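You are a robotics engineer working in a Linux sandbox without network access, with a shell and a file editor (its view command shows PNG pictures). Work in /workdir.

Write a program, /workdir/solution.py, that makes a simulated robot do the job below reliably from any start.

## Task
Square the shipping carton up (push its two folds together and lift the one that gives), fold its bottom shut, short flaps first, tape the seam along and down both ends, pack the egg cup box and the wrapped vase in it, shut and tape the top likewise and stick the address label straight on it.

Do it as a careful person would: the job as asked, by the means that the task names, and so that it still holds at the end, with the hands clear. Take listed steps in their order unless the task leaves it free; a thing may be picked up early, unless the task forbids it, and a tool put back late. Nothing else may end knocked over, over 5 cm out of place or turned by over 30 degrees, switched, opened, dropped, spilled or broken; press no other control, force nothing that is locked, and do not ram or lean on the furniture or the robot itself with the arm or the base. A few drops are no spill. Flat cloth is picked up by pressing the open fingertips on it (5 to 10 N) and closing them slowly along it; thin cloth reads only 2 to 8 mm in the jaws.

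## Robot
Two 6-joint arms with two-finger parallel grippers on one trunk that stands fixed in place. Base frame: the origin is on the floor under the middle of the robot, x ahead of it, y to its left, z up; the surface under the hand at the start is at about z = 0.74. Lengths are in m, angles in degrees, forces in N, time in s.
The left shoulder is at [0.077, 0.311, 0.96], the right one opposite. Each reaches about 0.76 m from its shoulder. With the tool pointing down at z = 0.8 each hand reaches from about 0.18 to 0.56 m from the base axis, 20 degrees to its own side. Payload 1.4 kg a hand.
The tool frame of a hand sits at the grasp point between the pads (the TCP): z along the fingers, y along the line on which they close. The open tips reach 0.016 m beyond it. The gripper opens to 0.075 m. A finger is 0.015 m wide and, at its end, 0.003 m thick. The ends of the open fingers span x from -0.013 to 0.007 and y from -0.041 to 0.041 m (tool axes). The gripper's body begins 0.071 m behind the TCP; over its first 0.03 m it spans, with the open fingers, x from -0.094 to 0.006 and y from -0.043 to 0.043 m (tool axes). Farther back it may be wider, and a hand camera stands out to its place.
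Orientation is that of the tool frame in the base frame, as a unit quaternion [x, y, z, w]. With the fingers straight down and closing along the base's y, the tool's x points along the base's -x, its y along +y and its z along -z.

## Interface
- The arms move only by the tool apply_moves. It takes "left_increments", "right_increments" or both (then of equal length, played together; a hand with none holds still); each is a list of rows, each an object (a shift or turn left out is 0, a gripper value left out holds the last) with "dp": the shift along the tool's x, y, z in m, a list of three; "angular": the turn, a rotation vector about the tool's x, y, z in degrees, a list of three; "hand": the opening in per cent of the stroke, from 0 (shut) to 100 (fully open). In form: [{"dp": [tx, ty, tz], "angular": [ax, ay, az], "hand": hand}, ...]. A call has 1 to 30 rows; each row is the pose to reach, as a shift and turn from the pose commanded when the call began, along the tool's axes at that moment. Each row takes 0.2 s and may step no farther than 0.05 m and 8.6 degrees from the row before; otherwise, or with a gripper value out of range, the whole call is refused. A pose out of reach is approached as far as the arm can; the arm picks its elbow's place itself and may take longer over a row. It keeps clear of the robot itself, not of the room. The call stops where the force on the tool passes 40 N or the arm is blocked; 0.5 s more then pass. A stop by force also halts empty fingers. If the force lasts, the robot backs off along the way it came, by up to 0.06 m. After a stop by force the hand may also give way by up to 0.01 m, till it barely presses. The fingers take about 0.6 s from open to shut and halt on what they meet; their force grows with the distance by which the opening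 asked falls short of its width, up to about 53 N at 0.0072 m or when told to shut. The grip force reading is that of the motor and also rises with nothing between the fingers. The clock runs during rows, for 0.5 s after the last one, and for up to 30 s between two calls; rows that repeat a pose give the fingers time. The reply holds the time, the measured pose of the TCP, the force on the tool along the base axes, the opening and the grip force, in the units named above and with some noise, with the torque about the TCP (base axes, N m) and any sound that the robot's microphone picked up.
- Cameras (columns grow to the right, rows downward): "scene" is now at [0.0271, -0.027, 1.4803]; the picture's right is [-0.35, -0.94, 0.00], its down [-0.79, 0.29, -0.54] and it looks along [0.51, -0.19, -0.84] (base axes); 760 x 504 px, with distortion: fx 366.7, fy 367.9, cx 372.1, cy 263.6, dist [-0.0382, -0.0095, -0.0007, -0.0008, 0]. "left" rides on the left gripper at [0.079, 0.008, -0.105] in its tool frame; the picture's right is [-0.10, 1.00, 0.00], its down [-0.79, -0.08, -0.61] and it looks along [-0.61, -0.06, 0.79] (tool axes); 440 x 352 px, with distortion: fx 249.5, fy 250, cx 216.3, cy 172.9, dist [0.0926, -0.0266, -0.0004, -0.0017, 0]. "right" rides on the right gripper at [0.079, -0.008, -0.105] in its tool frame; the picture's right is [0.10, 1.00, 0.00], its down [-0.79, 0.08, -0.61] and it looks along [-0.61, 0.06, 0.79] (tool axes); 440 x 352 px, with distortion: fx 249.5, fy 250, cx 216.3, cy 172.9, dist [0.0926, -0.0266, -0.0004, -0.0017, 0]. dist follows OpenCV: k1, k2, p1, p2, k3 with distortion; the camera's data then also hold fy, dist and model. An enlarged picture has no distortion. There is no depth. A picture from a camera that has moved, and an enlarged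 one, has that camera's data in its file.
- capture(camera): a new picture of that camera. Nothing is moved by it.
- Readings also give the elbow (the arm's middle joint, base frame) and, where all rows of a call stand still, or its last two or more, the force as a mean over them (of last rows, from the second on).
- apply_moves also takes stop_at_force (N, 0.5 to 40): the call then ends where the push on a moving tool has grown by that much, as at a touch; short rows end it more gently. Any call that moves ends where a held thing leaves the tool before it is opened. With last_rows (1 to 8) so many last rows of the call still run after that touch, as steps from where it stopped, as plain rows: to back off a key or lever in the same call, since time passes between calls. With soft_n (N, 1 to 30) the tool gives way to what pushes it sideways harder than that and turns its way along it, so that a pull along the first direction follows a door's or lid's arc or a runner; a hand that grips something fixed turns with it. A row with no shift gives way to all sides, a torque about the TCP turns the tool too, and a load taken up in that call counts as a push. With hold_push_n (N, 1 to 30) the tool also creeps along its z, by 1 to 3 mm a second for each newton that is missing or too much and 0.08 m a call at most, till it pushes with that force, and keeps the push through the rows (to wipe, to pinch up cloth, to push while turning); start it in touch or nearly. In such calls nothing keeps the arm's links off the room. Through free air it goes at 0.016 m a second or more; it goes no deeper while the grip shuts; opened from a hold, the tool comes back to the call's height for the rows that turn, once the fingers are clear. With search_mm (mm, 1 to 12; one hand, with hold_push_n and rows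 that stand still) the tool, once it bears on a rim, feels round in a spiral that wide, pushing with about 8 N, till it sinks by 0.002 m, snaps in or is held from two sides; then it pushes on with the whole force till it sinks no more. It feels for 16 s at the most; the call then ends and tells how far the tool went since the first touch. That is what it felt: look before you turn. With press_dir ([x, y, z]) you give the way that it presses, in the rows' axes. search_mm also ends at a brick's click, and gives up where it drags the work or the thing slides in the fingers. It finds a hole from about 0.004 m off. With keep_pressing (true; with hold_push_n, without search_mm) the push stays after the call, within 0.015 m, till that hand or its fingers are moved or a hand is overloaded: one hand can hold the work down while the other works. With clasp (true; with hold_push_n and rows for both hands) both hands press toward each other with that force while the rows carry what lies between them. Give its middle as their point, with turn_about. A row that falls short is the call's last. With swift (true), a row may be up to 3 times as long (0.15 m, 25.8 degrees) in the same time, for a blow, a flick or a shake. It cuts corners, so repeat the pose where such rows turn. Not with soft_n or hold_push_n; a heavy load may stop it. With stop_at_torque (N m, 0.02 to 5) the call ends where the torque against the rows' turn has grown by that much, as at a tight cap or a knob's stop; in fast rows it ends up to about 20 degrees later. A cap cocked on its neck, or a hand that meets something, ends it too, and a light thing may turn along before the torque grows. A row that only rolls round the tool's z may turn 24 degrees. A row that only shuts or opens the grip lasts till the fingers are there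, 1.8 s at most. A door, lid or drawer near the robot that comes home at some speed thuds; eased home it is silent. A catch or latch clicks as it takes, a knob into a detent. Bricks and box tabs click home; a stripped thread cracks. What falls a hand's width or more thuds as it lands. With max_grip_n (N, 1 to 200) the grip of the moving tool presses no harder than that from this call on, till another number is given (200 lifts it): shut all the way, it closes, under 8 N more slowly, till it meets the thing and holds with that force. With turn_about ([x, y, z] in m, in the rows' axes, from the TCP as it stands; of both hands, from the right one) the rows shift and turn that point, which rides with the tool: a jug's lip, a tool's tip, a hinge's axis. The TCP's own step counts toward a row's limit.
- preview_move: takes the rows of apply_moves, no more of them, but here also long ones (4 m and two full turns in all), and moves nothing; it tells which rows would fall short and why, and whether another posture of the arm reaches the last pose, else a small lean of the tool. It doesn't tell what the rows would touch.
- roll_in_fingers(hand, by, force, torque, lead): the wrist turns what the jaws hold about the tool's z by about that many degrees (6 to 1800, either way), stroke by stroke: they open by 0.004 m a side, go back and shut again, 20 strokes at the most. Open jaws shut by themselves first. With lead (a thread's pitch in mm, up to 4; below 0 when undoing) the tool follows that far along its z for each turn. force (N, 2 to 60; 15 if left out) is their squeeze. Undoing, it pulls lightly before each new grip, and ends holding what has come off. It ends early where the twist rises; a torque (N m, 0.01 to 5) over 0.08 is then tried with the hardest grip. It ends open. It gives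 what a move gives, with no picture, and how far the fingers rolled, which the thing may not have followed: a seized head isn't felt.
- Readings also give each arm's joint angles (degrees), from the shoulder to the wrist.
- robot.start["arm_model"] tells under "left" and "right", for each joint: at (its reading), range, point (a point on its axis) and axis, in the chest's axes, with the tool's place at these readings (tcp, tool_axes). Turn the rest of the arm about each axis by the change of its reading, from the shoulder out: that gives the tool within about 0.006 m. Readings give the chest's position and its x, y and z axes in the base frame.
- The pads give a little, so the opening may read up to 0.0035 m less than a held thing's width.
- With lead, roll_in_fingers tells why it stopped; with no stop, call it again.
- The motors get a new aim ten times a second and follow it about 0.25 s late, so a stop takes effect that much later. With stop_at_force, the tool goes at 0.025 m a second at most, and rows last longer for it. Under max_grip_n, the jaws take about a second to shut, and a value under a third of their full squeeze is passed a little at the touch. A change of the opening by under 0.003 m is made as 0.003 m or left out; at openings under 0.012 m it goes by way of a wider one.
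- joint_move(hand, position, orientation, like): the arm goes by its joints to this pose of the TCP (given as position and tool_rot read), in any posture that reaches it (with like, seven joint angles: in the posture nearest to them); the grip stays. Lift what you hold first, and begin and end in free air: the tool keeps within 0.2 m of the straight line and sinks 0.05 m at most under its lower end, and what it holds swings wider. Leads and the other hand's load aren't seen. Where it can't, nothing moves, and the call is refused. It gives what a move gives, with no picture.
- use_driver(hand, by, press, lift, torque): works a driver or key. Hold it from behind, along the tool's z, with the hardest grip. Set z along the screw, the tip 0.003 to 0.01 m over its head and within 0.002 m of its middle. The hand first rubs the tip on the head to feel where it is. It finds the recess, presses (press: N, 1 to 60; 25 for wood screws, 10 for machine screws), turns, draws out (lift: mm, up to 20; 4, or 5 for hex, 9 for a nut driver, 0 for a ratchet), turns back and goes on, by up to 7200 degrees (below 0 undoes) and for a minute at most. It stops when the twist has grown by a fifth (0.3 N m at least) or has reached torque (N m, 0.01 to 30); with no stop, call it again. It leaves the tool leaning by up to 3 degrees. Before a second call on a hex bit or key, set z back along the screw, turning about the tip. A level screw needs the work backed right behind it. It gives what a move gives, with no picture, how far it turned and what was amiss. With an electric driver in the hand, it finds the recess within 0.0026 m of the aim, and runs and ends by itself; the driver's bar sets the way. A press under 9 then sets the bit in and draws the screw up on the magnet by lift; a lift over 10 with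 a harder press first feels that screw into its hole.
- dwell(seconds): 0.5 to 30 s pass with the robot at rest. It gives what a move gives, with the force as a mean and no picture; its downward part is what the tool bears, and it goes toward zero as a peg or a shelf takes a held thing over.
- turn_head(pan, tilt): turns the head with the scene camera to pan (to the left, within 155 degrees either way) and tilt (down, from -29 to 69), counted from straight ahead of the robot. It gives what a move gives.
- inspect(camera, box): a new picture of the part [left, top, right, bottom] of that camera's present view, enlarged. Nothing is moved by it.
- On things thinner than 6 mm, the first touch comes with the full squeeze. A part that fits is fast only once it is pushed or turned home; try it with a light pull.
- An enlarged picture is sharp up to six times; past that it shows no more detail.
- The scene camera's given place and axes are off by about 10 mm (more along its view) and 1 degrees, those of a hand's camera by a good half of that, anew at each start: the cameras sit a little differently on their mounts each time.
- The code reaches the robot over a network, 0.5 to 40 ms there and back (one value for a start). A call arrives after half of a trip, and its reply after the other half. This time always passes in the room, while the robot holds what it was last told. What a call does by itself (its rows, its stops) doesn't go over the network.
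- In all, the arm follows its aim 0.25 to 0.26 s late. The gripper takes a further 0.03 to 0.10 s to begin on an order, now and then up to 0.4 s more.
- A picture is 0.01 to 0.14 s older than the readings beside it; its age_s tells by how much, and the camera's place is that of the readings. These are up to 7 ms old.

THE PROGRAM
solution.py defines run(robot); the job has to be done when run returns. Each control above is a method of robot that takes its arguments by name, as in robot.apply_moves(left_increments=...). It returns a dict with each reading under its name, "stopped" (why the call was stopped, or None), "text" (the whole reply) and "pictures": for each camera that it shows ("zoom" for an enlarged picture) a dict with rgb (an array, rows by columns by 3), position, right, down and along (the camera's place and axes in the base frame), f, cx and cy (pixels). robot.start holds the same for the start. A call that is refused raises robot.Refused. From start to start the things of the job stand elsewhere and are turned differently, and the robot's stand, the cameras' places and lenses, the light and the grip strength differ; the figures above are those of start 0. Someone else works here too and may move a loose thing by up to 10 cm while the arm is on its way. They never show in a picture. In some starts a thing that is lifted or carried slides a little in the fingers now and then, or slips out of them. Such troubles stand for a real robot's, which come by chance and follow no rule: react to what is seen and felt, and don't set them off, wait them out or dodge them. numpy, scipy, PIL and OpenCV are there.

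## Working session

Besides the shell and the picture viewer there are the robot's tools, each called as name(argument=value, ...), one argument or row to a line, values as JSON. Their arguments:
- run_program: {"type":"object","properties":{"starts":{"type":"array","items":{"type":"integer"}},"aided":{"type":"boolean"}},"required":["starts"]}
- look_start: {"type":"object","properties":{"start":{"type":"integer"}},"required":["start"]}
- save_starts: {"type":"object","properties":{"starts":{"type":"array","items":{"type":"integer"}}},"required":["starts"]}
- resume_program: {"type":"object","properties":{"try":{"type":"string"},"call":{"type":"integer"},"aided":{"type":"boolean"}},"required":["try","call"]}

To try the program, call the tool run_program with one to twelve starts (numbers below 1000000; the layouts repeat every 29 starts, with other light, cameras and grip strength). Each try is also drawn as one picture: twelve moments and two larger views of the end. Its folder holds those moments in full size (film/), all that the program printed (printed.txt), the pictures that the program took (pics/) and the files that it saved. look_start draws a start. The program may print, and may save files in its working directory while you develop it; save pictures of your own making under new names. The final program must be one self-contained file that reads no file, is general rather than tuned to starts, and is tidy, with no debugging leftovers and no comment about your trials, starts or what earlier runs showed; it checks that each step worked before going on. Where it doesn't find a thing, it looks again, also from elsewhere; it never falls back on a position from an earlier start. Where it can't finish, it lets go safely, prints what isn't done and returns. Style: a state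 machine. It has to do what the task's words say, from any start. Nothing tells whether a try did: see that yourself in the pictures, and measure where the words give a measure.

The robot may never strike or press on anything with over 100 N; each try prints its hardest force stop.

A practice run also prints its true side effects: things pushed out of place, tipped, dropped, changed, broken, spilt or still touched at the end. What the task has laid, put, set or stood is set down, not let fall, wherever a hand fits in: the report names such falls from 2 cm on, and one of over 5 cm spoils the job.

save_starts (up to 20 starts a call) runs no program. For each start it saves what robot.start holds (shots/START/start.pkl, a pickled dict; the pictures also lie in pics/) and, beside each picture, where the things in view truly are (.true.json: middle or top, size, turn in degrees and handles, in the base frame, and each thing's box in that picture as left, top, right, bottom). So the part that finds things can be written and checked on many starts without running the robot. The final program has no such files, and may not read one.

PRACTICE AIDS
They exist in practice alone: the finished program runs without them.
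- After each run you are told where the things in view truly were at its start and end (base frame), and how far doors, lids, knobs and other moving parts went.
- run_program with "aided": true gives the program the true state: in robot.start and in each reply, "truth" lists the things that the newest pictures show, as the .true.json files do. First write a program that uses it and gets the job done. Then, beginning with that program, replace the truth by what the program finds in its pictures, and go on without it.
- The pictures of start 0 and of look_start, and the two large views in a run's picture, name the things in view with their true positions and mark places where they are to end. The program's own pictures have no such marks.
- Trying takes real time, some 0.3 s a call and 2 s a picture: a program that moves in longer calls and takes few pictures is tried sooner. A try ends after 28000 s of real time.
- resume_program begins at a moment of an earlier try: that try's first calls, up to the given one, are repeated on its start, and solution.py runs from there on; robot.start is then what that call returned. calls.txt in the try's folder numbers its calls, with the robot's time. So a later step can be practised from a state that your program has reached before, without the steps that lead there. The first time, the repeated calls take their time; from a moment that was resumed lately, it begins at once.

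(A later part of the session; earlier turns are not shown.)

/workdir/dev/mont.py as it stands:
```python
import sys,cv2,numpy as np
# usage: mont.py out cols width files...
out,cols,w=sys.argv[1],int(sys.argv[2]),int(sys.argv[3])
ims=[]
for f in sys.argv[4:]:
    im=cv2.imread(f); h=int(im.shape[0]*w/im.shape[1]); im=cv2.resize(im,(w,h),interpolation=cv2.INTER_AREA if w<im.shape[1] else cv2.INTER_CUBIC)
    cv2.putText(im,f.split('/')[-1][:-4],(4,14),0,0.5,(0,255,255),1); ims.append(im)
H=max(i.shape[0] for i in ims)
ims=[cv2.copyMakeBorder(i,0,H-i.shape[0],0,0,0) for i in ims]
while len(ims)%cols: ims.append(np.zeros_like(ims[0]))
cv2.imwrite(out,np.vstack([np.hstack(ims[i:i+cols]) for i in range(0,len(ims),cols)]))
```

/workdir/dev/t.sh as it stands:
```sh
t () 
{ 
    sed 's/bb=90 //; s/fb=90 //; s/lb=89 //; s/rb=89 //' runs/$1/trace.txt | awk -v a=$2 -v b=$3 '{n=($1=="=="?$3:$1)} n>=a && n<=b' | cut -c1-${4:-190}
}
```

```bash
cd /workdir; cat dev/src/10_geometry.py dev/src/20_arm.py dev/src/30_rig.py
```

```text
"""Square up, tape, pack and label a shipping carton with two arms.

The file holds, in this order: geometry, a model of the soft arms, the layer that moves them,
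vision (shapes fitted to colour outlines), the handling skills and the state machine of the job.
Lengths are in metres, angles in degrees, forces in newtons, all in the robot's base frame.
"""
import collections
import contextlib
import enum
import itertools
import re

import cv2
import numpy as np
from scipy.optimize import least_squares, minimize
from scipy.spatial.transform import Rotation

X, Y, Z = np.eye(3)
TABLE = 0.74


class Trouble(Exception):
    """A step did not go as planned."""


class GunMoved(Trouble):
    """The tape gun is no longer where it was seen, though the robot has not touched it."""


# ------------------------------------------------------------------------------------ geometry

def sin(angle):
    return np.sin(np.radians(angle))


def cos(angle):
    return np.cos(np.radians(angle))


def atan2(y, x):
    return np.degrees(np.arctan2(y, x))


def wrap(angle, period=360):
    return (angle + period / 2) % period - period / 2


def norm(vector):
    return float(np.linalg.norm(vector))


def unit(vector):
    return np.asarray(vector, float) / norm(vector)


def heading(yaw):
    """The level unit vector at this yaw."""
    return np.array([cos(yaw), sin(yaw), 0.0])


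def yaw_of(vector):
    return atan2(vector[1], vector[0])


def at_height(point, z):
    return np.array([point[0], point[1], z])


def rot(axis, angle):
    x, y, z = unit(axis)
    cross = np.array([[0, -z, y], [z, 0, -x], [-y, x, 0]])
    return np.eye(3) + sin(angle) * cross + (1 - cos(angle)) * cross @ cross


def rotvec(matrix):
    return Rotation.from_matrix(matrix).as_rotvec(degrees=True)


def turned(vector):
    return Rotation.from_rotvec(vector, degrees=True).as_matrix()


def angle_between(first, second):
    return norm(rotvec(first @ second.T))


def frame(z, x=None, y=None):
    """Axes with this z, and with x or y as near as can be to the one given."""
    z = unit(z)
    if x is None:
        x = np.cross(y, z)
    x = unit(x - z * (z @ x))
    return np.column_stack([x, np.cross(z, x), z])


FORWARD = frame(X, x=-Z)


def aim(yaw, pitch, roll=0):
    """Tool axes pointing along yaw and down by pitch; without roll the jaws are level."""
    return rot(Z, yaw) @ rot(Y, pitch) @ rot(X, roll) @ FORWARD


# ---------------------------------------------------------------------------------------- arms

TCP = np.zeros(3)
TIP = np.array([0, 0, 0.016])
OPEN = 0.075


class Arm:
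    """Kinematics and give of one arm, and what it was last told.

    Joints: base yaw, shoulder, elbow, wrist pitch, wrist yaw, roll.  They are springs with
    friction, so the pose sent leads the pose wanted by the deflection that the wanted push, the
    load and the friction need, plus a bias learnt from the readings.
    """

    UPPER, FORE, FORE_OFFSET, WRIST, TOOL, TOOL_OFFSET, SHOULDER = (
        0.264, 0.245, 0.06, 0.074, 0.1664, 0.044, 0.02)
    STIFFNESS = np.radians([80, 80, 80, 10, 10, 10.0])
    FRICTION = np.array([0.2, 1.0, 0.7, 0.8, 0.75, 0.75])

    def __init__(self, name):
        self.name = name
        self.side = 1 if name == "left" else -1
        self.base = self.read_base = np.array([0.06, 0.3 * self.side, 0.96])
        self.offsets = np.zeros(6)
        inward, outward = 100, 140
        self.low = np.array([-(inward if self.side > 0 else outward), -88, 21, -88, -88, -118.0])
        self.high = np.array([outward if self.side > 0 else inward, 118, 175, 88, 88, 118.0])
        self.adrift = False
        self.carry()

    def carry(self, weight=0.0, at=TCP, rests=None):
        """Note the weight that the hand carries, and where it rests with it."""
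        self.weight, self.weight_at = weight, at
        self.rests = rests or Goal([0.33, 0.36 * self.side, 1.0], aim(-10 * self.side, 55))

    def read(self, reply):
        self.posture = j = reply[f"{self.name}_joint angles"]
        side = self.side
        self.reading = (np.array(reply[f"{self.name}_position"]),
                        np.array([-side * j[0], j[1], j[3], j[4], side * (j[5] - 90), -side * j[6]]))
        self.joints = self.reading[1] + self.offsets
        self.position, self.axes = self.true_pose(self.reading)
        self.width = reply[f"{self.name}_width"]

    def read_pose(self, q):
        """The tool's pose as the robot reckons it from these joint readings."""
        position, axes = self.pose_at(q)
        return position - self.base + self.read_base, axes

    def true_pose(self, reading):
        position, q = reading
        true_position, axes = self.pose_at(q + self.offsets)
        return position + true_position - self.read_pose(q)[0], axes

    def calibrate(self, offsets, error):
        """Set how far the joints are off their readings, and the TCP when it points down."""
        q = np.array([-8 * self.side, 30, 85, 65, 0, 0])
        self.offsets = offsets
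        self.base = self.read_base + error + self.pose_at(q)[0] - self.pose_at(q + offsets)[0]

    def stay(self):
        """Want the pose that the tool has, and no push."""
        self.wanted = self.pose_at(self.joints)
        self.wrench, self.drag, self.bias = np.zeros((3, 6))
        self.joints_before, self.leaves_from, self.short_move = self.joints, None, False

    def increments(self, rows):
        """Rows of joint angles and openings in the form that the robot takes."""
        position, axes = self.read_pose(self.sent)
        steps = []
        for q, width in rows:
            pose = self.read_pose(q)
            steps.append({"dp": (axes.T @ (pose[0] - position)).tolist(),
                          "angular": rotvec(axes.T @ pose[1]).tolist()})
            if width is not None:
                steps[-1]["hand"] = float(np.clip(100 * width / OPEN, 0, 100))
        return steps

    def relax(self):
        """Forget the bias that was learnt in touch with something."""
        self.bias = np.zeros(6)

    def at(self, point):
        """Where a point of the tool is."""
        return self.position + self.axes @ point

    def aimed(self, point=TCP):
        """Where a point of the tool is wanted."""
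        return self.wanted[0] + self.wanted[1] @ point

    def lag(self, point=TCP):
        return self.aimed(point) - self.at(point)

    def chain(self, q):
        """The tool's pose, a point on each joint's axis, and these axes."""
        axes = rot(Z, q[0])
        across, shoulder = axes[:, 1], self.base + self.SHOULDER * axes[:, 0]
        axes = axes @ rot(Y, q[1])
        elbow = shoulder + self.UPPER * axes[:, 2]
        axes = axes @ rot(Y, q[2] - 90)
        wrist = elbow + axes @ [self.FORE, 0, self.FORE_OFFSET]
        axes = axes @ rot(Y, q[3])
        hand, up = wrist + self.WRIST * axes[:, 0], axes[:, 2]
        axes = axes @ rot(Z, q[4]) @ rot(X, q[5])
        pose = hand + axes @ [self.TOOL, 0, -self.TOOL_OFFSET], axes @ FORWARD
        return (pose, np.array([self.base, shoulder, elbow, wrist, hand, hand]),
                np.array([Z, across, across, across, up, axes[:, 0]]))

    def pose_at(self, q):
        return self.chain(q)[0]

    def solve(self, position, axes):
        """The joint angles of a tool pose, or None beyond the arm's length."""
        hand = position - self.TOOL * axes[:, 2] - self.TOOL_OFFSET * axes[:, 0] - self.base
        base_yaw = yaw_of(hand)
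        _, y, z = (rot(Z, -base_yaw) @ axes).T
        wrist_yaw = atan2(z[1], np.hypot(z[0], z[2]))
        pitch = wrap(atan2(-z[2], z[0]) - 60) + 60
        y = rot(Z, -wrist_yaw) @ rot(Y, -pitch) @ y
        out = norm(hand[:2]) - self.SHOULDER - self.WRIST * cos(pitch)
        up = hand[2] + self.WRIST * sin(pitch)
        fore = np.hypot(self.FORE, self.FORE_OFFSET)
        bend = (out ** 2 + up ** 2 - self.UPPER ** 2 - fore ** 2) / (2 * self.UPPER * fore)
        if abs(bend) > 1:
            return None
        bend = np.degrees(np.arccos(bend))
        shoulder = atan2(out, up) - atan2(fore * sin(bend), self.UPPER + fore * cos(bend))
        elbow = bend + atan2(self.FORE_OFFSET, self.FORE)
        return np.array([base_yaw, shoulder, elbow, pitch + 90 - shoulder - elbow, wrist_yaw,
                         atan2(y[2], y[1])])

    def joints_for(self, position, axes):
        q = self.solve(position, axes)
        if q is None:
            raise Trouble(f"the {self.name} hand cannot reach {np.round(position, 2)}")
        return q

    def room(self, point, axes, at=TCP):
        """How far the joints are from their limits and the trunk with this tool point there."""
        q = self.solve(point - axes @ at, axes)
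        if q is None:
            return -90
        q = q - self.offsets
        return min((q - self.low).min(), (self.high - q).min(), q[2] - 26,
                   max(69 + self.side * q[0], 35 - q[1]))

    def first_in_reach(self, goals, room=5):
        for goal in goals:
            if self.room(goal.point, goal.axes, goal.at) >= room:
                return goal
        raise Trouble(f"the {self.name} hand cannot reach {np.round(goal.point, 2)}")

    def torques(self, q, wrench):
        (position, _), points, axes = self.chain(q)
        return np.cross(axes, position - points) @ wrench[:3] + axes @ wrench[3:]

    def deflection(self, q, wrench):
        """How far the joints give under the load and under this push of the tool."""
        lift = self.weight * Z
        load = np.r_[lift, np.cross(self.pose_at(q)[1] @ self.weight_at, lift)]
        return self.torques(q, wrench + load) / self.STIFFNESS

    def learn(self, bearing=False, gain=0.8):
        """Split what the joints trail into friction and bias.

        While the tool is bearing on something, nothing is learnt along its push.
        """
        q = self.joints
        lag = self.sent + self.offsets - q - self.deflection(q, self.wrench)
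        step = q - self.joints_before
        if not self.short_move:
            step = np.where(np.abs(self.drag) > 0.99, self.drag, 0)
        moving = gain * (lag - self.FRICTION * np.sign(step) - self.bias)
        stuck = np.clip(self.bias, lag - self.FRICTION, lag + self.FRICTION) - self.bias
        change = np.where(np.abs(step) > 0.3, moving, stuck)
        if bearing and self.wrench.any():
            torques = self.torques(q, self.wrench)
            give = torques / self.STIFFNESS
            along = give * (torques @ change) / (torques @ give)
            change, lag = change - along, lag - along
        self.bias = self.bias + change
        self.drag = np.clip((lag - self.bias) / self.FRICTION, -1, 1)
        self.joints_before, self.leaves_from, self.short_move = q, q, True

    def links(self):
        """The light-coloured links as (end, end, radius)."""
        _, (_, shoulder, elbow, wrist, hand, _), _ = self.chain(self.joints)
        return [(shoulder, elbow, 0.07), (elbow, wrist, 0.075), (wrist, hand, 0.05)]


class Goal:
    """Where a point of the tool goes, the tool's axes and opening there, and its push.

    Whatever is None stays as it is.
    """

    def __init__(self, point=None, axes=None, width=None, push=(0, 0, 0), at=TCP):
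        self.point, self.axes, self.width, self.at = point, axes, width, np.asarray(at, float)
        self.push = None if push is None else np.asarray(push, float)


# -------------------------------------------------------------------------------------- motion

class Rig:
    """Moves both arms along legs; a leg is a dict that gives some arms a Goal each."""

    ROW_TIME, ROWS, ROW_SHIFT, ROW_TURN, ROW_FORCE = 0.2, 30, 0.046, 8, 4
    ASTRAY = 0.075

    def __init__(self, robot):
        self.robot = robot
        self.left, self.right = self.arms = Arm("left"), Arm("right")
        self.sounds = collections.Counter()
        for arm in self.arms:
            arm.read(robot.start)
            arm.sent = arm.reading[1]
            arm.stay()

    def call(self, name, **arguments):
        try:
            reply = getattr(self.robot, name)(**arguments)
        except self.robot.Refused as refusal:
            raise Trouble(f"{name} was refused: {refusal}") from refusal
        if "left_position" in reply:
            for arm in self.arms:
                arm.read(reply)
        for line in re.findall(r"heard:(.*)", reply.get("text", "")):
            self.sounds.update(re.findall(r"\w+", line))
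        return reply

    def heard(self, sound):
        """How often this sound came since the last time of asking."""
        return self.sounds.pop(sound, 0)

    def wait(self, seconds):
        self.call("dwell", seconds=seconds)

    def move(self, *legs, speed=0.15, turn=35, by_joints=False, **options):
        """Play the legs one after the other, in straight lines or by the joints."""
        arms = [arm for arm in self.arms if any(arm in leg for leg in legs)]
        rows = {arm: [] for arm in arms}
        plan = {arm: (arm.wanted, arm.wrench) for arm in arms}
        for leg in legs:
            paths = {arm: Path(arm, *plan[arm], leg.get(arm, Goal(push=None)), by_joints)
                     for arm in arms}
            count = max(path.rows_needed(speed, turn) for path in paths.values())
            for arm, path in paths.items():
                rows[arm] += [path.row(i / count) for i in range(1, count + 1)]
                plan[arm] = path.end, path.wrenches[1]
        commands = {arm: self._lead(arm, rows[arm]) for arm in arms}
        for arm in arms:
            arm.wanted, arm.wrench = plan[arm]
        self._send(self._spread(commands), options)
        for arm in arms:
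            if norm(arm.lag()) > self.ASTRAY:
                raise Trouble(f"the {arm.name} hand is held off its way")

    @staticmethod
    def _lead(arm, rows):
        """The joint angles to send so that the soft joints come to those wanted."""
        last = arm.joints_for(*arm.wanted) if arm.leaves_from is None else arm.leaves_from
        arm.leaves_from, commands = None, []
        for q, wrench, width in rows:
            arm.drag, last = np.clip(arm.drag + (q - last) / 0.4, -1, 1), q
            led = q + arm.deflection(q, wrench) + arm.FRICTION * arm.drag + arm.bias
            commands.append((np.clip(led - arm.offsets, arm.low + 1, arm.high - 1), width))
        return commands

    def _spread(self, commands):
        """The commands with more rows put in where a step is too long."""
        last = {arm: arm.sent for arm in commands}
        spread = {arm: [] for arm in commands}
        for row in zip(*commands.values()):
            parts = 1
            for arm, (q, _) in zip(commands, row):
                start, end = arm.pose_at(last[arm]), arm.pose_at(q)
                parts = max(parts, int(np.ceil(max(norm(end[0] - start[0]) / self.ROW_SHIFT,
                                                   angle_between(start[1], end[1]) / self.ROW_TURN))))
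            for arm, (q, width) in zip(commands, row):
                spread[arm] += [(part, width) for part in np.linspace(last[arm], q, parts + 1)[1:]]
                last[arm] = q
        return spread

    def _send(self, commands, options):
        """Send the commands, so many rows a call.

        Empty fingers that were astride something also count as having lost it; they go on.
        """
        while any(commands.values()):
            increments = {f"{arm.name}_increments": arm.increments(rows[:self.ROWS])
                          for arm, rows in commands.items()}
            for arm, rows in commands.items():
                arm.joints_before, arm.short_move = arm.joints, len(rows) <= 6
                arm.sent = rows[:self.ROWS][-1][0]
            reply = self.call("apply_moves", **increments, **options)
            stopped = reply["stopped"]
            if not stopped:
                for arm, rows in commands.items():
                    self._check_reached(arm, len(rows[:self.ROWS]), reply["text"])
                commands = {arm: rows[self.ROWS:] for arm, rows in commands.items()}
                continue
            for arm in self.arms:
                arm.sent, arm.adrift = arm.reading[1], True
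            lost = re.search(r"row (\d+).*held thing left", stopped)
            if not lost or any(arm.weight for arm in commands):
                for arm in self.arms:
                    arm.stay()
                raise Trouble(f"the move was stopped: {stopped}")
            commands = self._spread({arm: rows[int(lost[1]) - 1:] for arm, rows in commands.items()})

    def _check_reached(self, arm, last_row, text):
        short = re.search(rf"{arm.name} hand out of reach[^:]*:([^(]*)(.*)", text)
        if short and (str(last_row) in re.findall(r"\d+", short[1]) or "other arm" in short[2]):
            arm.sent, arm.adrift = arm.reading[1], True
            self.anchor(arm)
            raise Trouble(f"the {arm.name} arm is in the robot's own way")

    def go(self, arm, *goal, speed=0.15, turn=35, **more):
        """Move one arm in a straight line."""
        self.move({arm: Goal(*goal, **more)}, speed=speed, turn=turn)

    def fly(self, *legs):
        """Move briskly through free air, by the joints."""
        self.move(*legs, speed=0.22, turn=40, by_joints=True)

    def jaws(self, arm, width, force=200):
        self.move({arm: Goal(width=width, push=None)}, max_grip_n=force)

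    def settle(self, *arms, within=0.003):
        """Take up what the arms are still off their goals."""
        for _ in range(3):
            off = [arm for arm in arms
                   if norm(arm.lag()) > within or angle_between(arm.wanted[1], arm.axes) > 1.5]
            if not off:
                return
            for arm in off:
                arm.learn()
            self.move({arm: Goal(push=None) for arm in off})

    def track(self, *legs, tries=1, within=0.005, bearing=False, **pace):
        """Play the legs one call each, learning from each call what the joints trail."""
        for leg in legs:
            for _ in range(tries):
                for arm in leg:
                    arm.learn(bearing)
                self.move(leg, **pace)
                if all(norm(arm.lag(goal.at)) < within for arm, goal in leg.items()):
                    break

    def relax(self):
        for arm in self.arms:
            arm.relax()

    def rest(self, *arms):
        """Bring these hands (or both) up beside the work."""
        self.relax()
        self.fly({arm: arm.rests for arm in arms or self.arms})
        for arm in arms or self.arms:
            arm.adrift |= norm(arm.lag()) > 0.025
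            self.anchor(arm)

    def anchor(self, arm):
        """After a stop, what the arm was last told is known only roughly: tell it anew."""
        if arm.adrift:
            position, axes = arm.read_pose(arm.sent)
            position = position + arm.reading[0] - arm.read_pose(arm.reading[1])[0]
            self.call("joint_move", hand=arm.name, position=position.tolist(), like=list(arm.posture),
                      orientation=Rotation.from_matrix(axes).as_quat().tolist())
            arm.adrift = False

    def aside(self, *arms):
        """Swing these hands (or both) out of the head's view."""
        self.fly({arm: Goal([0.21, 0.56 * arm.side, 1.0], aim(60 * arm.side, 55))
                  for arm in arms or self.arms})

    def ease(self):
        """Stop pushing where the hands are, and note what is no longer between the fingers."""
        for arm in self.arms:
            arm.stay()
            if arm.width < 0.012:
                arm.carry()
        self.move({arm: Goal() for arm in self.arms})

    def withdraw(self):
        """Let go of what is not being carried, back the hands off and rest them."""
        for arm in self.arms:
            if not arm.weight and arm.width > 0.0008:
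                self.jaws(arm, min(arm.width + 0.015, OPEN))
        for back, up in ((0.02, 0.02), (0.02, 0.07), (0.01, 0.08)):
            for arm in self.arms:
                point = arm.aimed() - back * (not arm.weight) * arm.wanted[1][:, 2] + up * Z
                if point[2] < 1.1 and arm.room(point, arm.wanted[1]) > 0:
                    self.go(arm, point, speed=0.08)
        self.rest()


class Path:
    """One arm's part of a leg."""

    def __init__(self, arm, start, wrench, goal, by_joints):
        self.arm, self.start, self.goal, self.by_joints = arm, start, goal, by_joints
        axes = start[1] if goal.axes is None else goal.axes
        begin = start[0] + start[1] @ goal.at
        self.points = begin, begin if goal.point is None else np.asarray(goal.point, float)
        self.end = self.points[1] - axes @ goal.at, axes
        self.joints = arm.joints_for(*start), arm.joints_for(*self.end)
        self.turn = rotvec(axes @ start[1].T)
        self.wrenches = wrench, (wrench if goal.push is None
                                 else np.r_[goal.push, np.cross(axes @ goal.at, goal.push)])

    def rows_needed(self, speed, turn):
        shift = max(norm(self.end[0] - self.start[0]), norm(self.points[1] - self.points[0]))
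        angle = max(norm(self.turn), self.by_joints * np.abs(self.joints[1] - self.joints[0]).max())
        force = np.abs(self.wrenches[1] - self.wrenches[0])[:3].max()
        rows = max(shift / speed / Rig.ROW_TIME, angle / turn / Rig.ROW_TIME, force / Rig.ROW_FORCE)
        return max(1, int(np.ceil(rows - 1e-6)))

    def row(self, part):
        """Joint angles, wrench and opening this far along."""
        def between(ends):
            return ends[0] + (ends[1] - ends[0]) * part

        if self.by_joints:
            q = between(self.joints)
        else:
            axes = turned(self.turn * part) @ self.start[1]
            q = self.arm.joints_for(between(self.points) - axes @ self.goal.at, axes)
        return q, between(self.wrenches), self.goal.width
```

```bash
cd /workdir; ls runs | tail -8; for s in 20 14 26; do echo == $s; cat runs/126_start$s/printed.txt | head -30; ls runs/126_start$s; done; cat dev/exp.py
```

```text
124_start20
124_start22
124_start26
125_start20
125_start26
126_start14
126_start20
126_start26
== 20
home [0.818, -0.408, 0.769] 92.0 0
41 pull 55 False got [-14.  25.] -6
60 pull 55 False got [-35.  40.] -9
77 pull 55 False got [-40.  33.] -20
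100 pull 55 False got [-50.  28.] -14
121 pull 55 False got [-63.  12.] -2
near [0.601, -0.261, 0.769] 41.0 0
the move was stopped: stopped in row 4 (right hand): the force on the tool passe
138 handle 51 got [-0.  0.] 0
the move was stopped: stopped in row 1 (right hand): the force on the tool passe
155 handle 51 got [-0.  0.] 0
the move was stopped: stopped in row 1 (right hand): the force on the tool passe
180 handle 51 got [0. 0.] 0
the move was stopped: stopped in row 1 (right hand): the force on the tool passe
203 handle 51 got [0. 0.] 0
back [0.601, -0.261, 0.769] 41.0 0
calls.txt
film
film.png
log.state
pics
printed.txt
s043_drag_gun1777.png
s046_drag_gun1779.png
s048_drag_gun1780.png
s050_drag_gun1781.png
s052_drag_gun1783.png
s054_drag_gun1785.png
s056_drag_gun1786.png
s062_drag_gun1777.png
s065_drag_gun1779.png
s067_drag_gun1781.png
s069_drag_gun1783.png
s071_drag_gun1785.png
s073_drag_gun1786.png
s079_drag_gun1777.png
s082_drag_gun1779.png
s084_drag_gun1780.png
s086_drag_gun1780.png
s088_drag_gun1780.png
s090_drag_gun1781.png
s092_drag_gun1783.png
s094_drag_gun1785.png
s096_drag_gun1786.png
s102_drag_gun1777.png
s105_drag_gun1779.png
s107_drag_gun1780.png
s109_drag_gun1780.png
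s111_drag_gun1781.png
s113_drag_gun1783.png
s115_drag_gun1785.png
s117_drag_gun1786.png
s123_drag_gun1777.png
s126_drag_gun1779.png
s128_drag_gun1781.png
s130_drag_gun1783.png
s132_drag_gun1785.png
s134_drag_gun1786.png
s140_nudge_gu1799.png
s143_nudge_gu1801.png
s157_nudge_gu1799.png
s160_nudge_gu1801.png
s162_nudge_gu1802.png
s164_nudge_gu1802.png
s166_nudge_gu1802.png
s168_nudge_gu1803.png
s182_nudge_gu1799.png
s185_nudge_gu1801.png
s187_nudge_gu1802.png
s189_nudge_gu1802.png
s191_nudge_gu1802.png
s205_nudge_gu1799.png
s208_nudge_gu1801.png
s210_nudge_gu1802.png
s212_nudge_gu1802.png
s214_nudge_gu1802.png
s216_nudge_gu1803.png
solution.py
texts.txt
trace.txt
== 14
home [0.804, -0.289, 0.769] 117.0 0
41 pull 55 False got [-41.  34.] -4
64 pull 55 False got [-57.  17.] -3
87 pull 40 False got [-3.  1.] 0
110 pull 40 False got [-47.   8.] 1
near [0.654, -0.23, 0.769] 112.0 0
133 roll [149. -60.] 5 got [63. -7.] 15
154 roll [ 83. -55.] -10 got [ 69. -42.] -5
back [0.789, -0.276, 0.769] 122.0 0
calls.txt
film
film.png
log.state
pics
printed.txt
s043_drag_gun1777.png
s046_drag_gun1779.png
s048_drag_gun1780.png
s050_drag_gun1780.png
s052_drag_gun1780.png
s054_drag_gun1781.png
s056_drag_gun1783.png
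s058_drag_gun1785.png
s060_drag_gun1786.png
s066_drag_gun1777.png
s069_drag_gun1779.png
s071_drag_gun1780.png
s073_drag_gun1780.png
s075_drag_gun1780.png
s077_drag_gun1781.png
s079_drag_gun1783.png
s081_drag_gun1785.png
s083_drag_gun1786.png
s089_drag_gun1777.png
s092_drag_gun1779.png
s094_drag_gun1780.png
s096_drag_gun1780.png
s098_drag_gun1780.png
s100_drag_gun1781.png
s102_drag_gun1783.png
s104_drag_gun1785.png
s106_drag_gun1786.png
s112_drag_gun1777.png
s115_drag_gun1779.png
s117_drag_gun1780.png
s119_drag_gun1780.png
s121_drag_gun1780.png
s123_drag_gun1781.png
s125_drag_gun1783.png
s127_drag_gun1785.png
s129_drag_gun1786.png
s135_nudge_gu1799.png
s138_nudge_gu1801.png
s140_nudge_gu1802.png
s142_nudge_gu1802.png
s144_nudge_gu1802.png
s146_nudge_gu1803.png
s148_nudge_gu1804.png
s150_nudge_gu1805.png
s156_nudge_gu1799.png
s159_nudge_gu1801.png
s161_nudge_gu1802.png
s163_nudge_gu1802.png
s165_nudge_gu1802.png
s167_nudge_gu1803.png
s169_nudge_gu1804.png
s171_nudge_gu1805.png
solution.py
texts.txt
trace.txt
== 26
home [0.787, -0.256, 0.769] 75.0 0
41 pull 55 False got [-13.  14.] -3
the move was stopped: stopped in row 3 (right hand): the force on the tool passe
62 pull 55 False got [ 1. -0.] 0
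79 pull 55 False got [-12.  18.] -1
102 pull 55 False got [-36.  20.] -3
near [0.723, -0.203, 0.769] 69.0 0
125 roll [ 62. -52.] 6 got [ 66. -34.] 14
back [0.795, -0.238, 0.769] 83.0 0
calls.txt
film
film.png
log.state
pics
printed.txt
s043_drag_gun1777.png
s046_drag_gun1779.png
s048_drag_gun1780.png
s050_drag_gun1780.png
s052_drag_gun1781.png
s054_drag_gun1783.png
s056_drag_gun1785.png
s058_drag_gun1786.png
s064_drag_gun1777.png
s067_drag_gun1779.png
s081_drag_gun1777.png
s084_drag_gun1779.png
s086_drag_gun1780.png
s088_drag_gun1780.png
s090_drag_gun1780.png
s092_drag_gun1781.png
s094_drag_gun1783.png
s096_drag_gun1785.png
s098_drag_gun1786.png
s104_drag_gun1777.png
s107_drag_gun1779.png
s109_drag_gun1780.png
s111_drag_gun1780.png
s113_drag_gun1780.png
s115_drag_gun1781.png
s117_drag_gun1783.png
s119_drag_gun1785.png
s121_drag_gun1786.png
s127_nudge_gu1799.png
s130_nudge_gu1801.png
s132_nudge_gu1802.png
s134_nudge_gu1803.png
s136_nudge_gu1804.png
s138_nudge_gu1805.png
solution.py
texts.txt
trace.txt
"dev driver: checkpoints, trace, snapshots"
import sys, time, glob, traceback, json
import prog
from prog import *
from harness import *
CFG=json.load(open('/workdir/dev/cfg.json'))
def short(T):
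    o=[]; g=lambda n:T.get('shipping carton '+n)
    for n,t in sorted(T.items()):
        if 'now' in t and ('left wall' in n or 'flap' in n and abs(t['now'])>4): o.append(''.join(w[0] for w in n.split()[2:4])+'=%d'%t['now'])
    t=T.get('shipping carton')
    if t: o.append('front %s %d/%d'%(np.round(t['centre'],3).tolist(),t['yaw'],t['tilt']))
    return ' '.join(o)
def true_box(T):
    l,r=(np.array(T[f'shipping carton {s} wall']['centre']) for s in('left','right')); return (l+r)/2,yaw_of(r-l)
class Loose(pickle.Unpickler):
    def find_class(self,m,n):
        if n=='State': return lambda v:State(v) if v in [s.value for s in State] else State[CFG.get('was',{}).get(v,'FETCH')]
        return super().find_class(m,n)
def run(robot):
    px=Proxy(robot); job=None; tr=open('trace.txt','w',buffering=1); T=px.truth
    if robot.start.get('time_s',0)>0:
        key=(robot.start['time_s'],list(robot.start['left_position']))
        for f in sorted(glob.glob('/workdir/runs/*/ck*.state'),key=lambda f:(round(abs(float(f[:-6].split('_')[-1])-key[0]),1),-int(f[14:17])))[:6]:
            try: k,n,t,j=Loose(open(f,'rb')).load()
            except Exception: continue
            print(f[14:],key[0],np.subtract(k[1],key[1]))
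            if np.allclose(k[1],key[1],atol=3e-3) and abs(k[0]-key[0])<3: job=j; px.n=n; T.update(t); job.rig.robot=px; break
        assert job
    else: job=Job(px)
    rig,eyes=job.rig,job.eyes
    if isinstance(rig.sounds,str): rig.sounds=collections.Counter(); job.to_do=list(Step)
    fresh=Job(px)
    for o,f in ((job,fresh),(rig,fresh.rig),(eyes,fresh.eyes),*zip(rig.arms,fresh.rig.arms)):
        for k,v in vars(f).items(): vars(o).setdefault(k,v)
    if eyes.grey is None and hasattr(eyes,'greys'): eyes.grey=eyes.greys['scene']
    def snap(name,P=None,size=0.6):
        if P is None: P=np.array([0.43,0.04,0.85])
        if eyes.pan is None: return
        old=px.last; Eyes.look(eyes,P,size); cv2.imwrite(f's{px.n:03d}_{name}.png',px.last['pictures']['zoom']['rgb'][:,:,::-1])
    move=Rig.move
    def traced(self,*legs,**k):
        fr=[f for f in traceback.extract_stack()[:-1] if f.filename.endswith(('prog.py','<string>'))]; fr=[f for f in fr if f.filename=='<string>' or f.lineno>Path.row.__code__.co_firstlineno+20] or fr
        try: move(self,*legs,**k)
        finally:
            f=fr[-1]; s=f'{px.n} {f.name}:{f.lineno}'
            for a in rig.arms:
                gs=[leg[a] for leg in legs if a in leg]
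                if gs:
                    at=gs[-1].at; s+=f" | {a.name[0]} {np.round(a.at(at),3).tolist()} d{np.round(-a.lag(at)*1000).astype(int).tolist()} r{angle_between(a.axes,a.wanted[1]):.0f} F{np.round(px.last.get(a.name+'_ft_force',0)).astype(int).tolist()} w{a.width*1000:.1f}"
            s=s.replace(', ',',')+(' ~'+px.last['heard'] if px.last.get('heard') else '')
            if f.name in CFG['snap']:
                c=CFG['snap'][f.name]; a=[a for a in rig.arms if any(a in leg for leg in legs)][-1]
                snap(f'{f.name[:8]}{f.lineno}',a.position if c[0]=='hand' else np.array(c[0]),c[1]); s+=' :: '+short(T)+''.join(f" {n[:5]} {np.round(T[n]['centre'],3).tolist()} {T[n]['yaw']:.0f}/{T[n]['tilt']}" for n in c[2:] if n in T)
            print(s,file=tr)
    Rig.move=traced
    def watch(name,show):
        f=getattr(Eyes,name)
        def g(self,*a,**k):
            r=f(self,*a,**k)
            try: s=show(r) if r is not None else None
            except KeyError: s=''
            print(px.n,name,r is not None and hasattr(r,'point') and (np.round(r.point[:2],3).tolist(),round(r.yaw)),s,file=tr); return r
        setattr(Eyes,name,g)
    def err(n,p,yaw,per=360): t=T[n]; return f"err {((p-t['centre'])[:2]*1000).round().tolist()} {wrap(yaw-t['yaw'],per):.1f}"
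    for n in('find_flat','find_tube'): watch(n,lambda r:f'angle {r.angle:.0f} '+err('shipping carton',r.at(0.1),r.yaw)+' '+short(T))
    for n in('find_item','item_under'): watch(n,lambda r:r.ware.name+' '+err(r.ware.name,r.point,r.yaw,180))
    watch('find_label',lambda r:err('address label',r.point,r.yaw-90)); watch('find_gun',lambda r:err('red tape gun',r.at(0.035,0.009),r.yaw+180))
    watch('find_box',lambda r:f'skew {r.skew:.0f} flaps {np.round(r.flaps).tolist()} '+(f"err {((r.point-true_box(T)[0])[:2]*1000).round().tolist()} {wrap(r.yaw-true_box(T)[1],180):.1f} "+short(T) if T else ''))
    def true_held():
        t=T['red tape gun']; a=rig.right; h,c=(a.axes.T@(np.array(p)-a.position) for p in(t['handles'][0],t['centre'])); d=c-h
        sw=atan2(-d[2],d[0]); l=rot(Y,sw).T@h; return f"true out {l[0]+0.129:.3f} deep {h[2]+(l[0])*sin(sw):.3f} swing {sw:.0f}"
    watch('gun_in_hand',lambda r:str(np.round(r.values,3))+(true_held() if 'red tape gun' in T else ''))
    watch('label_in_hand',lambda r:str(np.round(r.values,4)))
    watch('stands_open',lambda r:str(r)); watch('tape_depth',lambda r:str(r))
    watch('measure_gun',lambda r:err('red tape gun',r.at(0.035,0.009),r.yaw+180))
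    watch('measure_label',lambda r:err('address label',r.point,r.yaw-90))
    if CFG.get('script'):
        env=dict(globals(),**locals())
        try: exec(open('/workdir/dev/'+CFG['script']).read(),env)
        except Exception: print(''.join(traceback.format_exc().splitlines(True)[-7:]))
        return
    t0=time.time(); line=''
    try:
      while job.state is not State.DONE and job.tries()<CFG.get('visits',Job.VISITS)+(2 if job.state.name in('CLEAR','TAKE_GUN','SQUARE') else 0):
        name=job.state.name+('' if job.bottom_up else '2')
        if name==CFG.get('stop') and line: break
        if line or not px.n:
          if px.n:
            rig.wait(0.5); rig.robot=None
            pickle.dump(((px.last['time_s'],list(px.last['left_position'])),px.n,T,job),open(f"ck{px.n:03d}_{name}_{px.last['time_s']:.1f}.state",'wb')); rig.robot=px
        print('==',name,px.n,file=tr); line+=f' {name}@{px.n}'
        job.step()
        if CFG.get('film'): snap(name,None,0.7)
    finally:
        print(line,'->',job.state.name,px.n,f'{time.time()-t0:.0f}s',short(T))
        if job.state is State.DONE:
            snap('end',job.box.at(up=0.08),0.35)
            try:
                c,y=true_box(T); l=T['address label']; print('label',((np.array(l['centre'])-c)@rot(Z,y)*1000).round(),round(wrap(l['yaw']+90-y,180)),[s.name for s in job.to_do])
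            except KeyError as e: print('no truth',e)
        if CFG.get("away",0): px.turn_head(pan=150,tilt=-20); px.capture(camera='scene')
```

```bash
cd /workdir; for d in runs/123_* runs/124_* runs/125_*; do echo == $d; cat $d/printed.txt | cut -c1-150 | head -24; done; grep -n "class Gun" -A28 dev/src/45_things.py; grep -n "def drag_gun" -A32 tmp/src_119/70_tape.py
```

```text
== runs/123_*
== runs/124_start14
home [0.804, -0.289, 0.769] 117.0 0
41 5 want [-70.  -3.] -20 got [-17.  -1.] -5
60 7 want [-70.  -3.] -20 got [-43.   2.] -6
83 6 want [-60.  -3.] -17 got [-47.  -1.] -17
near [0.689, -0.293, 0.769] 90.0 0
100 7 want [115.   2.] 27 got [59. -0.] 11
119 5 want [53.  2.] 16 got [44. -1.] 17
back [0.8, -0.29, 0.769] 117.0 0
== runs/124_start20
home [0.818, -0.408, 0.769] 92.0 0
the move was stopped: stopped in row 5 (right hand): the arm was blocked (hand on something outside); the commanded pose is now the measured one
41 5 want [-70.   6.] -13 got [-6. -1.] -2
64 7 want [-70.   6.] -10 got [-12.   3.] 0
83 6 want [-70.   6.] -10 got [-11.   2.] -1
102 7 want [-70.   6.] -9 got [-3.  1.] 0
near [0.786, -0.403, 0.769] 89.0 0
the move was stopped: stopped in row 6 (right hand): the arm was blocked (hand on something outside); the commanded pose is now the measured one
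123 5 want [33. -5.] 3 got [17. -3.] 3
back [0.803, -0.405, 0.769] 92.0 0
== runs/124_start22
home [0.792, -0.355, 0.769] 95.0 0
41 5 want [-70.   2.] -11 got [-10.   1.] 0
60 7 want [-70.   2.] -11 got [-33.   5.] 0
81 6 want [-70.   1.] -11 got [-53.   7.] 0
100 7 want [-30.   0.] -8 got [-15.   1.] -3
near [0.679, -0.34, 0.769] 92.0 0
121 5 want [112. -14.] 4 got [64. -7.] 4
140 7 want [47. -7.] 0 got [47. -5.] 0
back [0.792, -0.353, 0.769] 95.0 0
== runs/124_start26
home [0.787, -0.256, 0.769] 75.0 0
41 5 want [-70.  -8.] 0 got [-15.  -6.] -6
58 7 want [-70.  -8.] 0 got [-51.   2.] -2
near [0.717, -0.259, 0.769] 68.0 0
75 6 want [69.  3.] 7 got [22.  2.] 0
98 7 want [47.  1.] 7 got [10.  1.] 0
119 5 want [37.  0.] 7 got [10.  1.] 1
142 7 want [27. -1.] 7 got [8. 1.] 0
back [0.767, -0.255, 0.769] 68.0 0
== runs/125_start20
39 a180 30mm P4.5 r90 p20 stopped in row 5 (right hand): the arm was block
51 a180 40mm P11 r90 p20 stopped in row 5 (right hand): the arm was block
64 a125 40mm P9 r90 p20 stopped in row 5 (right hand): the arm was block
77 a180 40mm P11 r112 p20 [-2 t0 y1 u22 v11 z60][8 t9 y0 u19 v-19 z57]
85 a180 40mm P9 r90 p20 [0 t0 y0 u20 v12 z54][13 t9 y0 u19 v-15 z55]
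94 a180 40mm P9 r90 p20 stopped in row 5 (right hand): the arm was block
106 a180 1mm P4.5 r90 p35 [0 t0 y0 u0 v1 z59]
== runs/125_start26
39 a180 1mm P4.5 r90 p40 [0 t0 y0 u-2 v2 z59]
45 a180 40mm P4.5 r90 p35 [0 t0 y0 u18 v30 z54][0 t0 y0 u22 v17 z39][1 t0 y0 u22 v18 z55][4 t0 y0 u24 v13 z56][5 t0 y0 u26 v8 z56][6 t0 y0 u29 v1 z56]
64 a180 50mm P9 r90 p35 [0 t0 y0 u20 v25 z55][27 t0 y-8 u28 v7 z57]
75 a0 40mm P6 r90 p45 [1 t0 y0 u18 v-17 z54][11 t0 y0 u18 v-15 z54][13 t0 y0 u15 v-10 z54][14 t0 y0 u12 v-4 z54][20 t0 y-1 u13 v-2 z54][26 t0 y-2 u12 
93 a0 50mm P10 r90 p35 [0 t0 y0 u18 v-14 z55][29 t0 y-1 u4 v13 z84]
102 a180 50mm P11 r90 p35 [0 t0 y0 u19 v0 z54]stopped in row 11 (right hand): the force on the
117 a0 50mm P11 r90 p20 [1 t0 y0 u29 v-15 z54][26 t0 y0 u13 v15 z93]
138:class Gun(Placed):
139-    """The tape gun lying on its side; its point is under the roll and its handle runs along ex."""
140-
141-    RADIUS, MIDDLE, TOP = 0.055, 0.029, 0.054
142-    ROLLER = np.array([-0.106, 0.061, 0])
143-    HUB = np.array([0.038 * heading(a) + 0.025 * Z for a in range(0, 360, 20)])
144-    HANDLE = cuboid(np.array([0.129, 0.026, 0]), np.eye(3), (0.118, 0.02, 0.032), 0.002)
145-
146-    @classmethod
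147-    def red_parts(cls, origin, axes):
148-        return [origin + part @ axes.T for part in (cls.HUB, cls.HANDLE)]
149-
150-    def __init__(self, x, y, yaw):
151-        super().__init__(x, y, yaw)
152-        self.centre = self.at(0.035, 0.009)
153-
154-    def shape(self):
155-        return self.red_parts(self.at(up=self.MIDDLE), rot(Z, self.yaw))
156-
157-
158-class HeldGun:
159-    """The tape gun in the tool's axes: how far out its roll is, how deep it sits, how it has swung."""
160-
161-    OUT = 0.095
162-
163-    def __init__(self, out=OUT, deep=0.0, swing=0.0):
164-        self.values, self.swing = (out, deep, swing), rot(Y, swing)
165-        self.origin, self.axes = deep * Z + self.swing @ (out, -0.024, 0), self.swing @ np.diag([-1, 1, -1])
166-        self.roller = self.origin + self.axes @ Gun.ROLLER
42:def drag_gun(rig, eyes, gun, shift, turn):
43-    """Press a fingertip on the roll and slide the gun; pressed off its middle, it turns as it goes."""
44-    arm, way = rig.right, unit(shift)
45-    shift = shift + 0.01 * way
46-    aside = np.clip(turn / (7000 * norm(shift)), -0.04, 0.04) * np.cross(way, Z)
47-    outward = unit((gun.point - arm.base) * (1, 1, 0))
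48-    lead = shift if way @ outward > 0 else 0
49-    goal = arm.first_in_reach([Goal(gun.at(0.004, 0, Gun.TOP) + aside + along * way + lead,
50-                                    aim(yaw_of(outward), pitch, 90), at=TIP)
51-                               for along in (-0.022, 0.022, 0.032) for pitch in range(55, 19, -5)], room=4)
52-
53-    def tip(part, up=0.0, press=0.0, pull=0.0):
54-        point = goal.point - lead + part * shift + up * (Z - outward / 2)
55-        return {arm: Goal(point, goal.axes, 0, pull * way - press * Z, TIP)}
56-
57-    rig.fly(tip(0, 0.08))
58-    check_gun(eyes, gun)
59-    rig.move(tip(0, 0.02))
60-    rig.settle(arm)
61-    rig.move(tip(0), tip(0, 0, 7), speed=0.04)
62-    rig.track(*[tip(part, 0, 7, 3.3) for part in (0.5, 1, 1)], speed=0.04, bearing=True)
63-    rig.move(tip(1, 0, 7))
64-    rig.relax()
65-    rig.move(tip(1), tip(1, 0.08), speed=0.08)
66-    rig.rest(arm)
67-
68-
69-def leave_handle(rig, gun):
70-    arm = rig.right
71-    point = np.maximum(arm.at(lower_tip(0.04)), (-1, -1, TABLE + 0.004))
72-    rig.move(*[{arm: Goal(point, width=width, at=lower_tip(width))} for width in (0.045, 0.055, 0.065, OPEN)],
73-             speed=0.03, max_grip_n=200)
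74-    rig.move(*[{arm: Goal(arm.aimed() - back * gun.ey + up * Z)}cat: 'runs/123_*/printed.txt': No such file or directory
```

```bash
cd /workdir; python3 dev/mont.py tmp/c.png 4 380 runs/126_start20/s048* runs/126_start20/s054* runs/126_start20/s109* runs/126_start20/s132* runs/126_start20/s143* runs/126_start20/s166* runs/126_start26/s052* runs/126_start26/s067*; . dev/t.sh; t 126_start26 41 70 200
```

```text
41 look_at_gun:2340 | r [0.33,-0.361,1.002] d[0,-1,2] r0 F[1,0,1] w0.0
42 drag_gun:1777 | r [0.755,-0.243,0.863] d[-7,-1,-11] r2 F[-3,0,0] w0.0 :: lw=2 front [0.5, 0.148, 0.742] -67/0 red t [0.787, -0.256, 0.769] 75/0
44 measure_gun ([0.788, -0.208], -106) err [0.0, 12.0] -1.3
45 drag_gun:1779 | r [0.797,-0.241,0.821] d[2,-3,12] r2 F[-4,0,1] w0.0 :: lw=2 front [0.5, 0.148, 0.742] -67/0 red t [0.787, -0.256, 0.769] 75/0
47 drag_gun:1780 | r [0.779,-0.244,0.811] d[-3,-1,-6] r1 F[-6,0,0] w0.0 :: lw=2 front [0.5, 0.148, 0.742] -67/0 red t [0.787, -0.256, 0.769] 75/0
49 drag_gun:1780 | r [0.781,-0.243,0.816] d[0,0,-1] r1 F[-4,0,1] w0.0 :: lw=2 front [0.5, 0.148, 0.742] -67/0 red t [0.787, -0.256, 0.769] 75/0
51 drag_gun:1781 | r [0.81,-0.238,0.81] d[7,-1,16] r3 F[-2,0,4] w0.0 :: lw=2 front [0.5, 0.148, 0.742] -67/0 red t [0.787, -0.256, 0.769] 75/0
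53 drag_gun:1783 | r [0.74,-0.21,0.779] d[-1,-2,-15] r2 F[4,0,2] w0.0 :: lw=2 front [0.5, 0.148, 0.742] -67/0 red t [0.773, -0.241, 0.769] 73/0
55 drag_gun:1785 | r [0.708,-0.212,0.863] d[2,2,-11] r1 F[3,0,0] w0.0 :: lw=2 front [0.5, 0.148, 0.742] -67/0 red t [0.773, -0.241, 0.769] 73/0
57 drag_gun:1786 | r [0.332,-0.358,1.003] d[2,2,3] r2 F[0,0,0] w0.0 :: lw=2 front [0.5, 0.148, 0.742] -67/0 red t [0.773, -0.241, 0.769] 73/0
59 look_at_gun:2335 | r [0.211,-0.558,0.997] d[1,2,-3] r1 F[-1,1,-1] w0.0
61 measure_gun ([0.771, -0.204], -107) err [-4.0, 1.0] -0.4
61 find_gun ([0.771, -0.204], -107) err [-4.0, 1.0] -0.4
62 look_at_gun:2340 | r [0.329,-0.36,1.001] d[-1,0,1] r1 F[1,-1,1] w0.0
63 drag_gun:1777 | r [0.744,-0.23,0.866] d[-6,-1,-8] r2 F[-4,0,-1] w0.0 :: lw=2 front [0.5, 0.148, 0.742] -67/0 red t [0.773, -0.241, 0.769] 73/0
65 measure_gun ([0.777, -0.193], -109) err [1.0, 12.0] -2.1
66 drag_gun:1779 | r [0.781,-0.23,0.799] d[0,1,0] r0 F[4,0,-2] w0.0 :: lw=2 front [0.5, 0.148, 0.742] -67/0 red t [0.773, -0.241, 0.769] 73/0
68 do:6 | l [0.213,0.563,1.001] d[0,0,0] r0 F[0,1,1] w0.0 | r [0.769,-0.234,0.809] d[0,1,0] r0 F[5,1,-1] w0.0
69 do:6 | l [0.208,0.554,1.038] d[1,1,0] r1 F[0,-1,-1] w0.0
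70 do:6 | r [0.758,-0.236,0.857] d[5,3,16] r2 F[4,0,-1] w0.0
```

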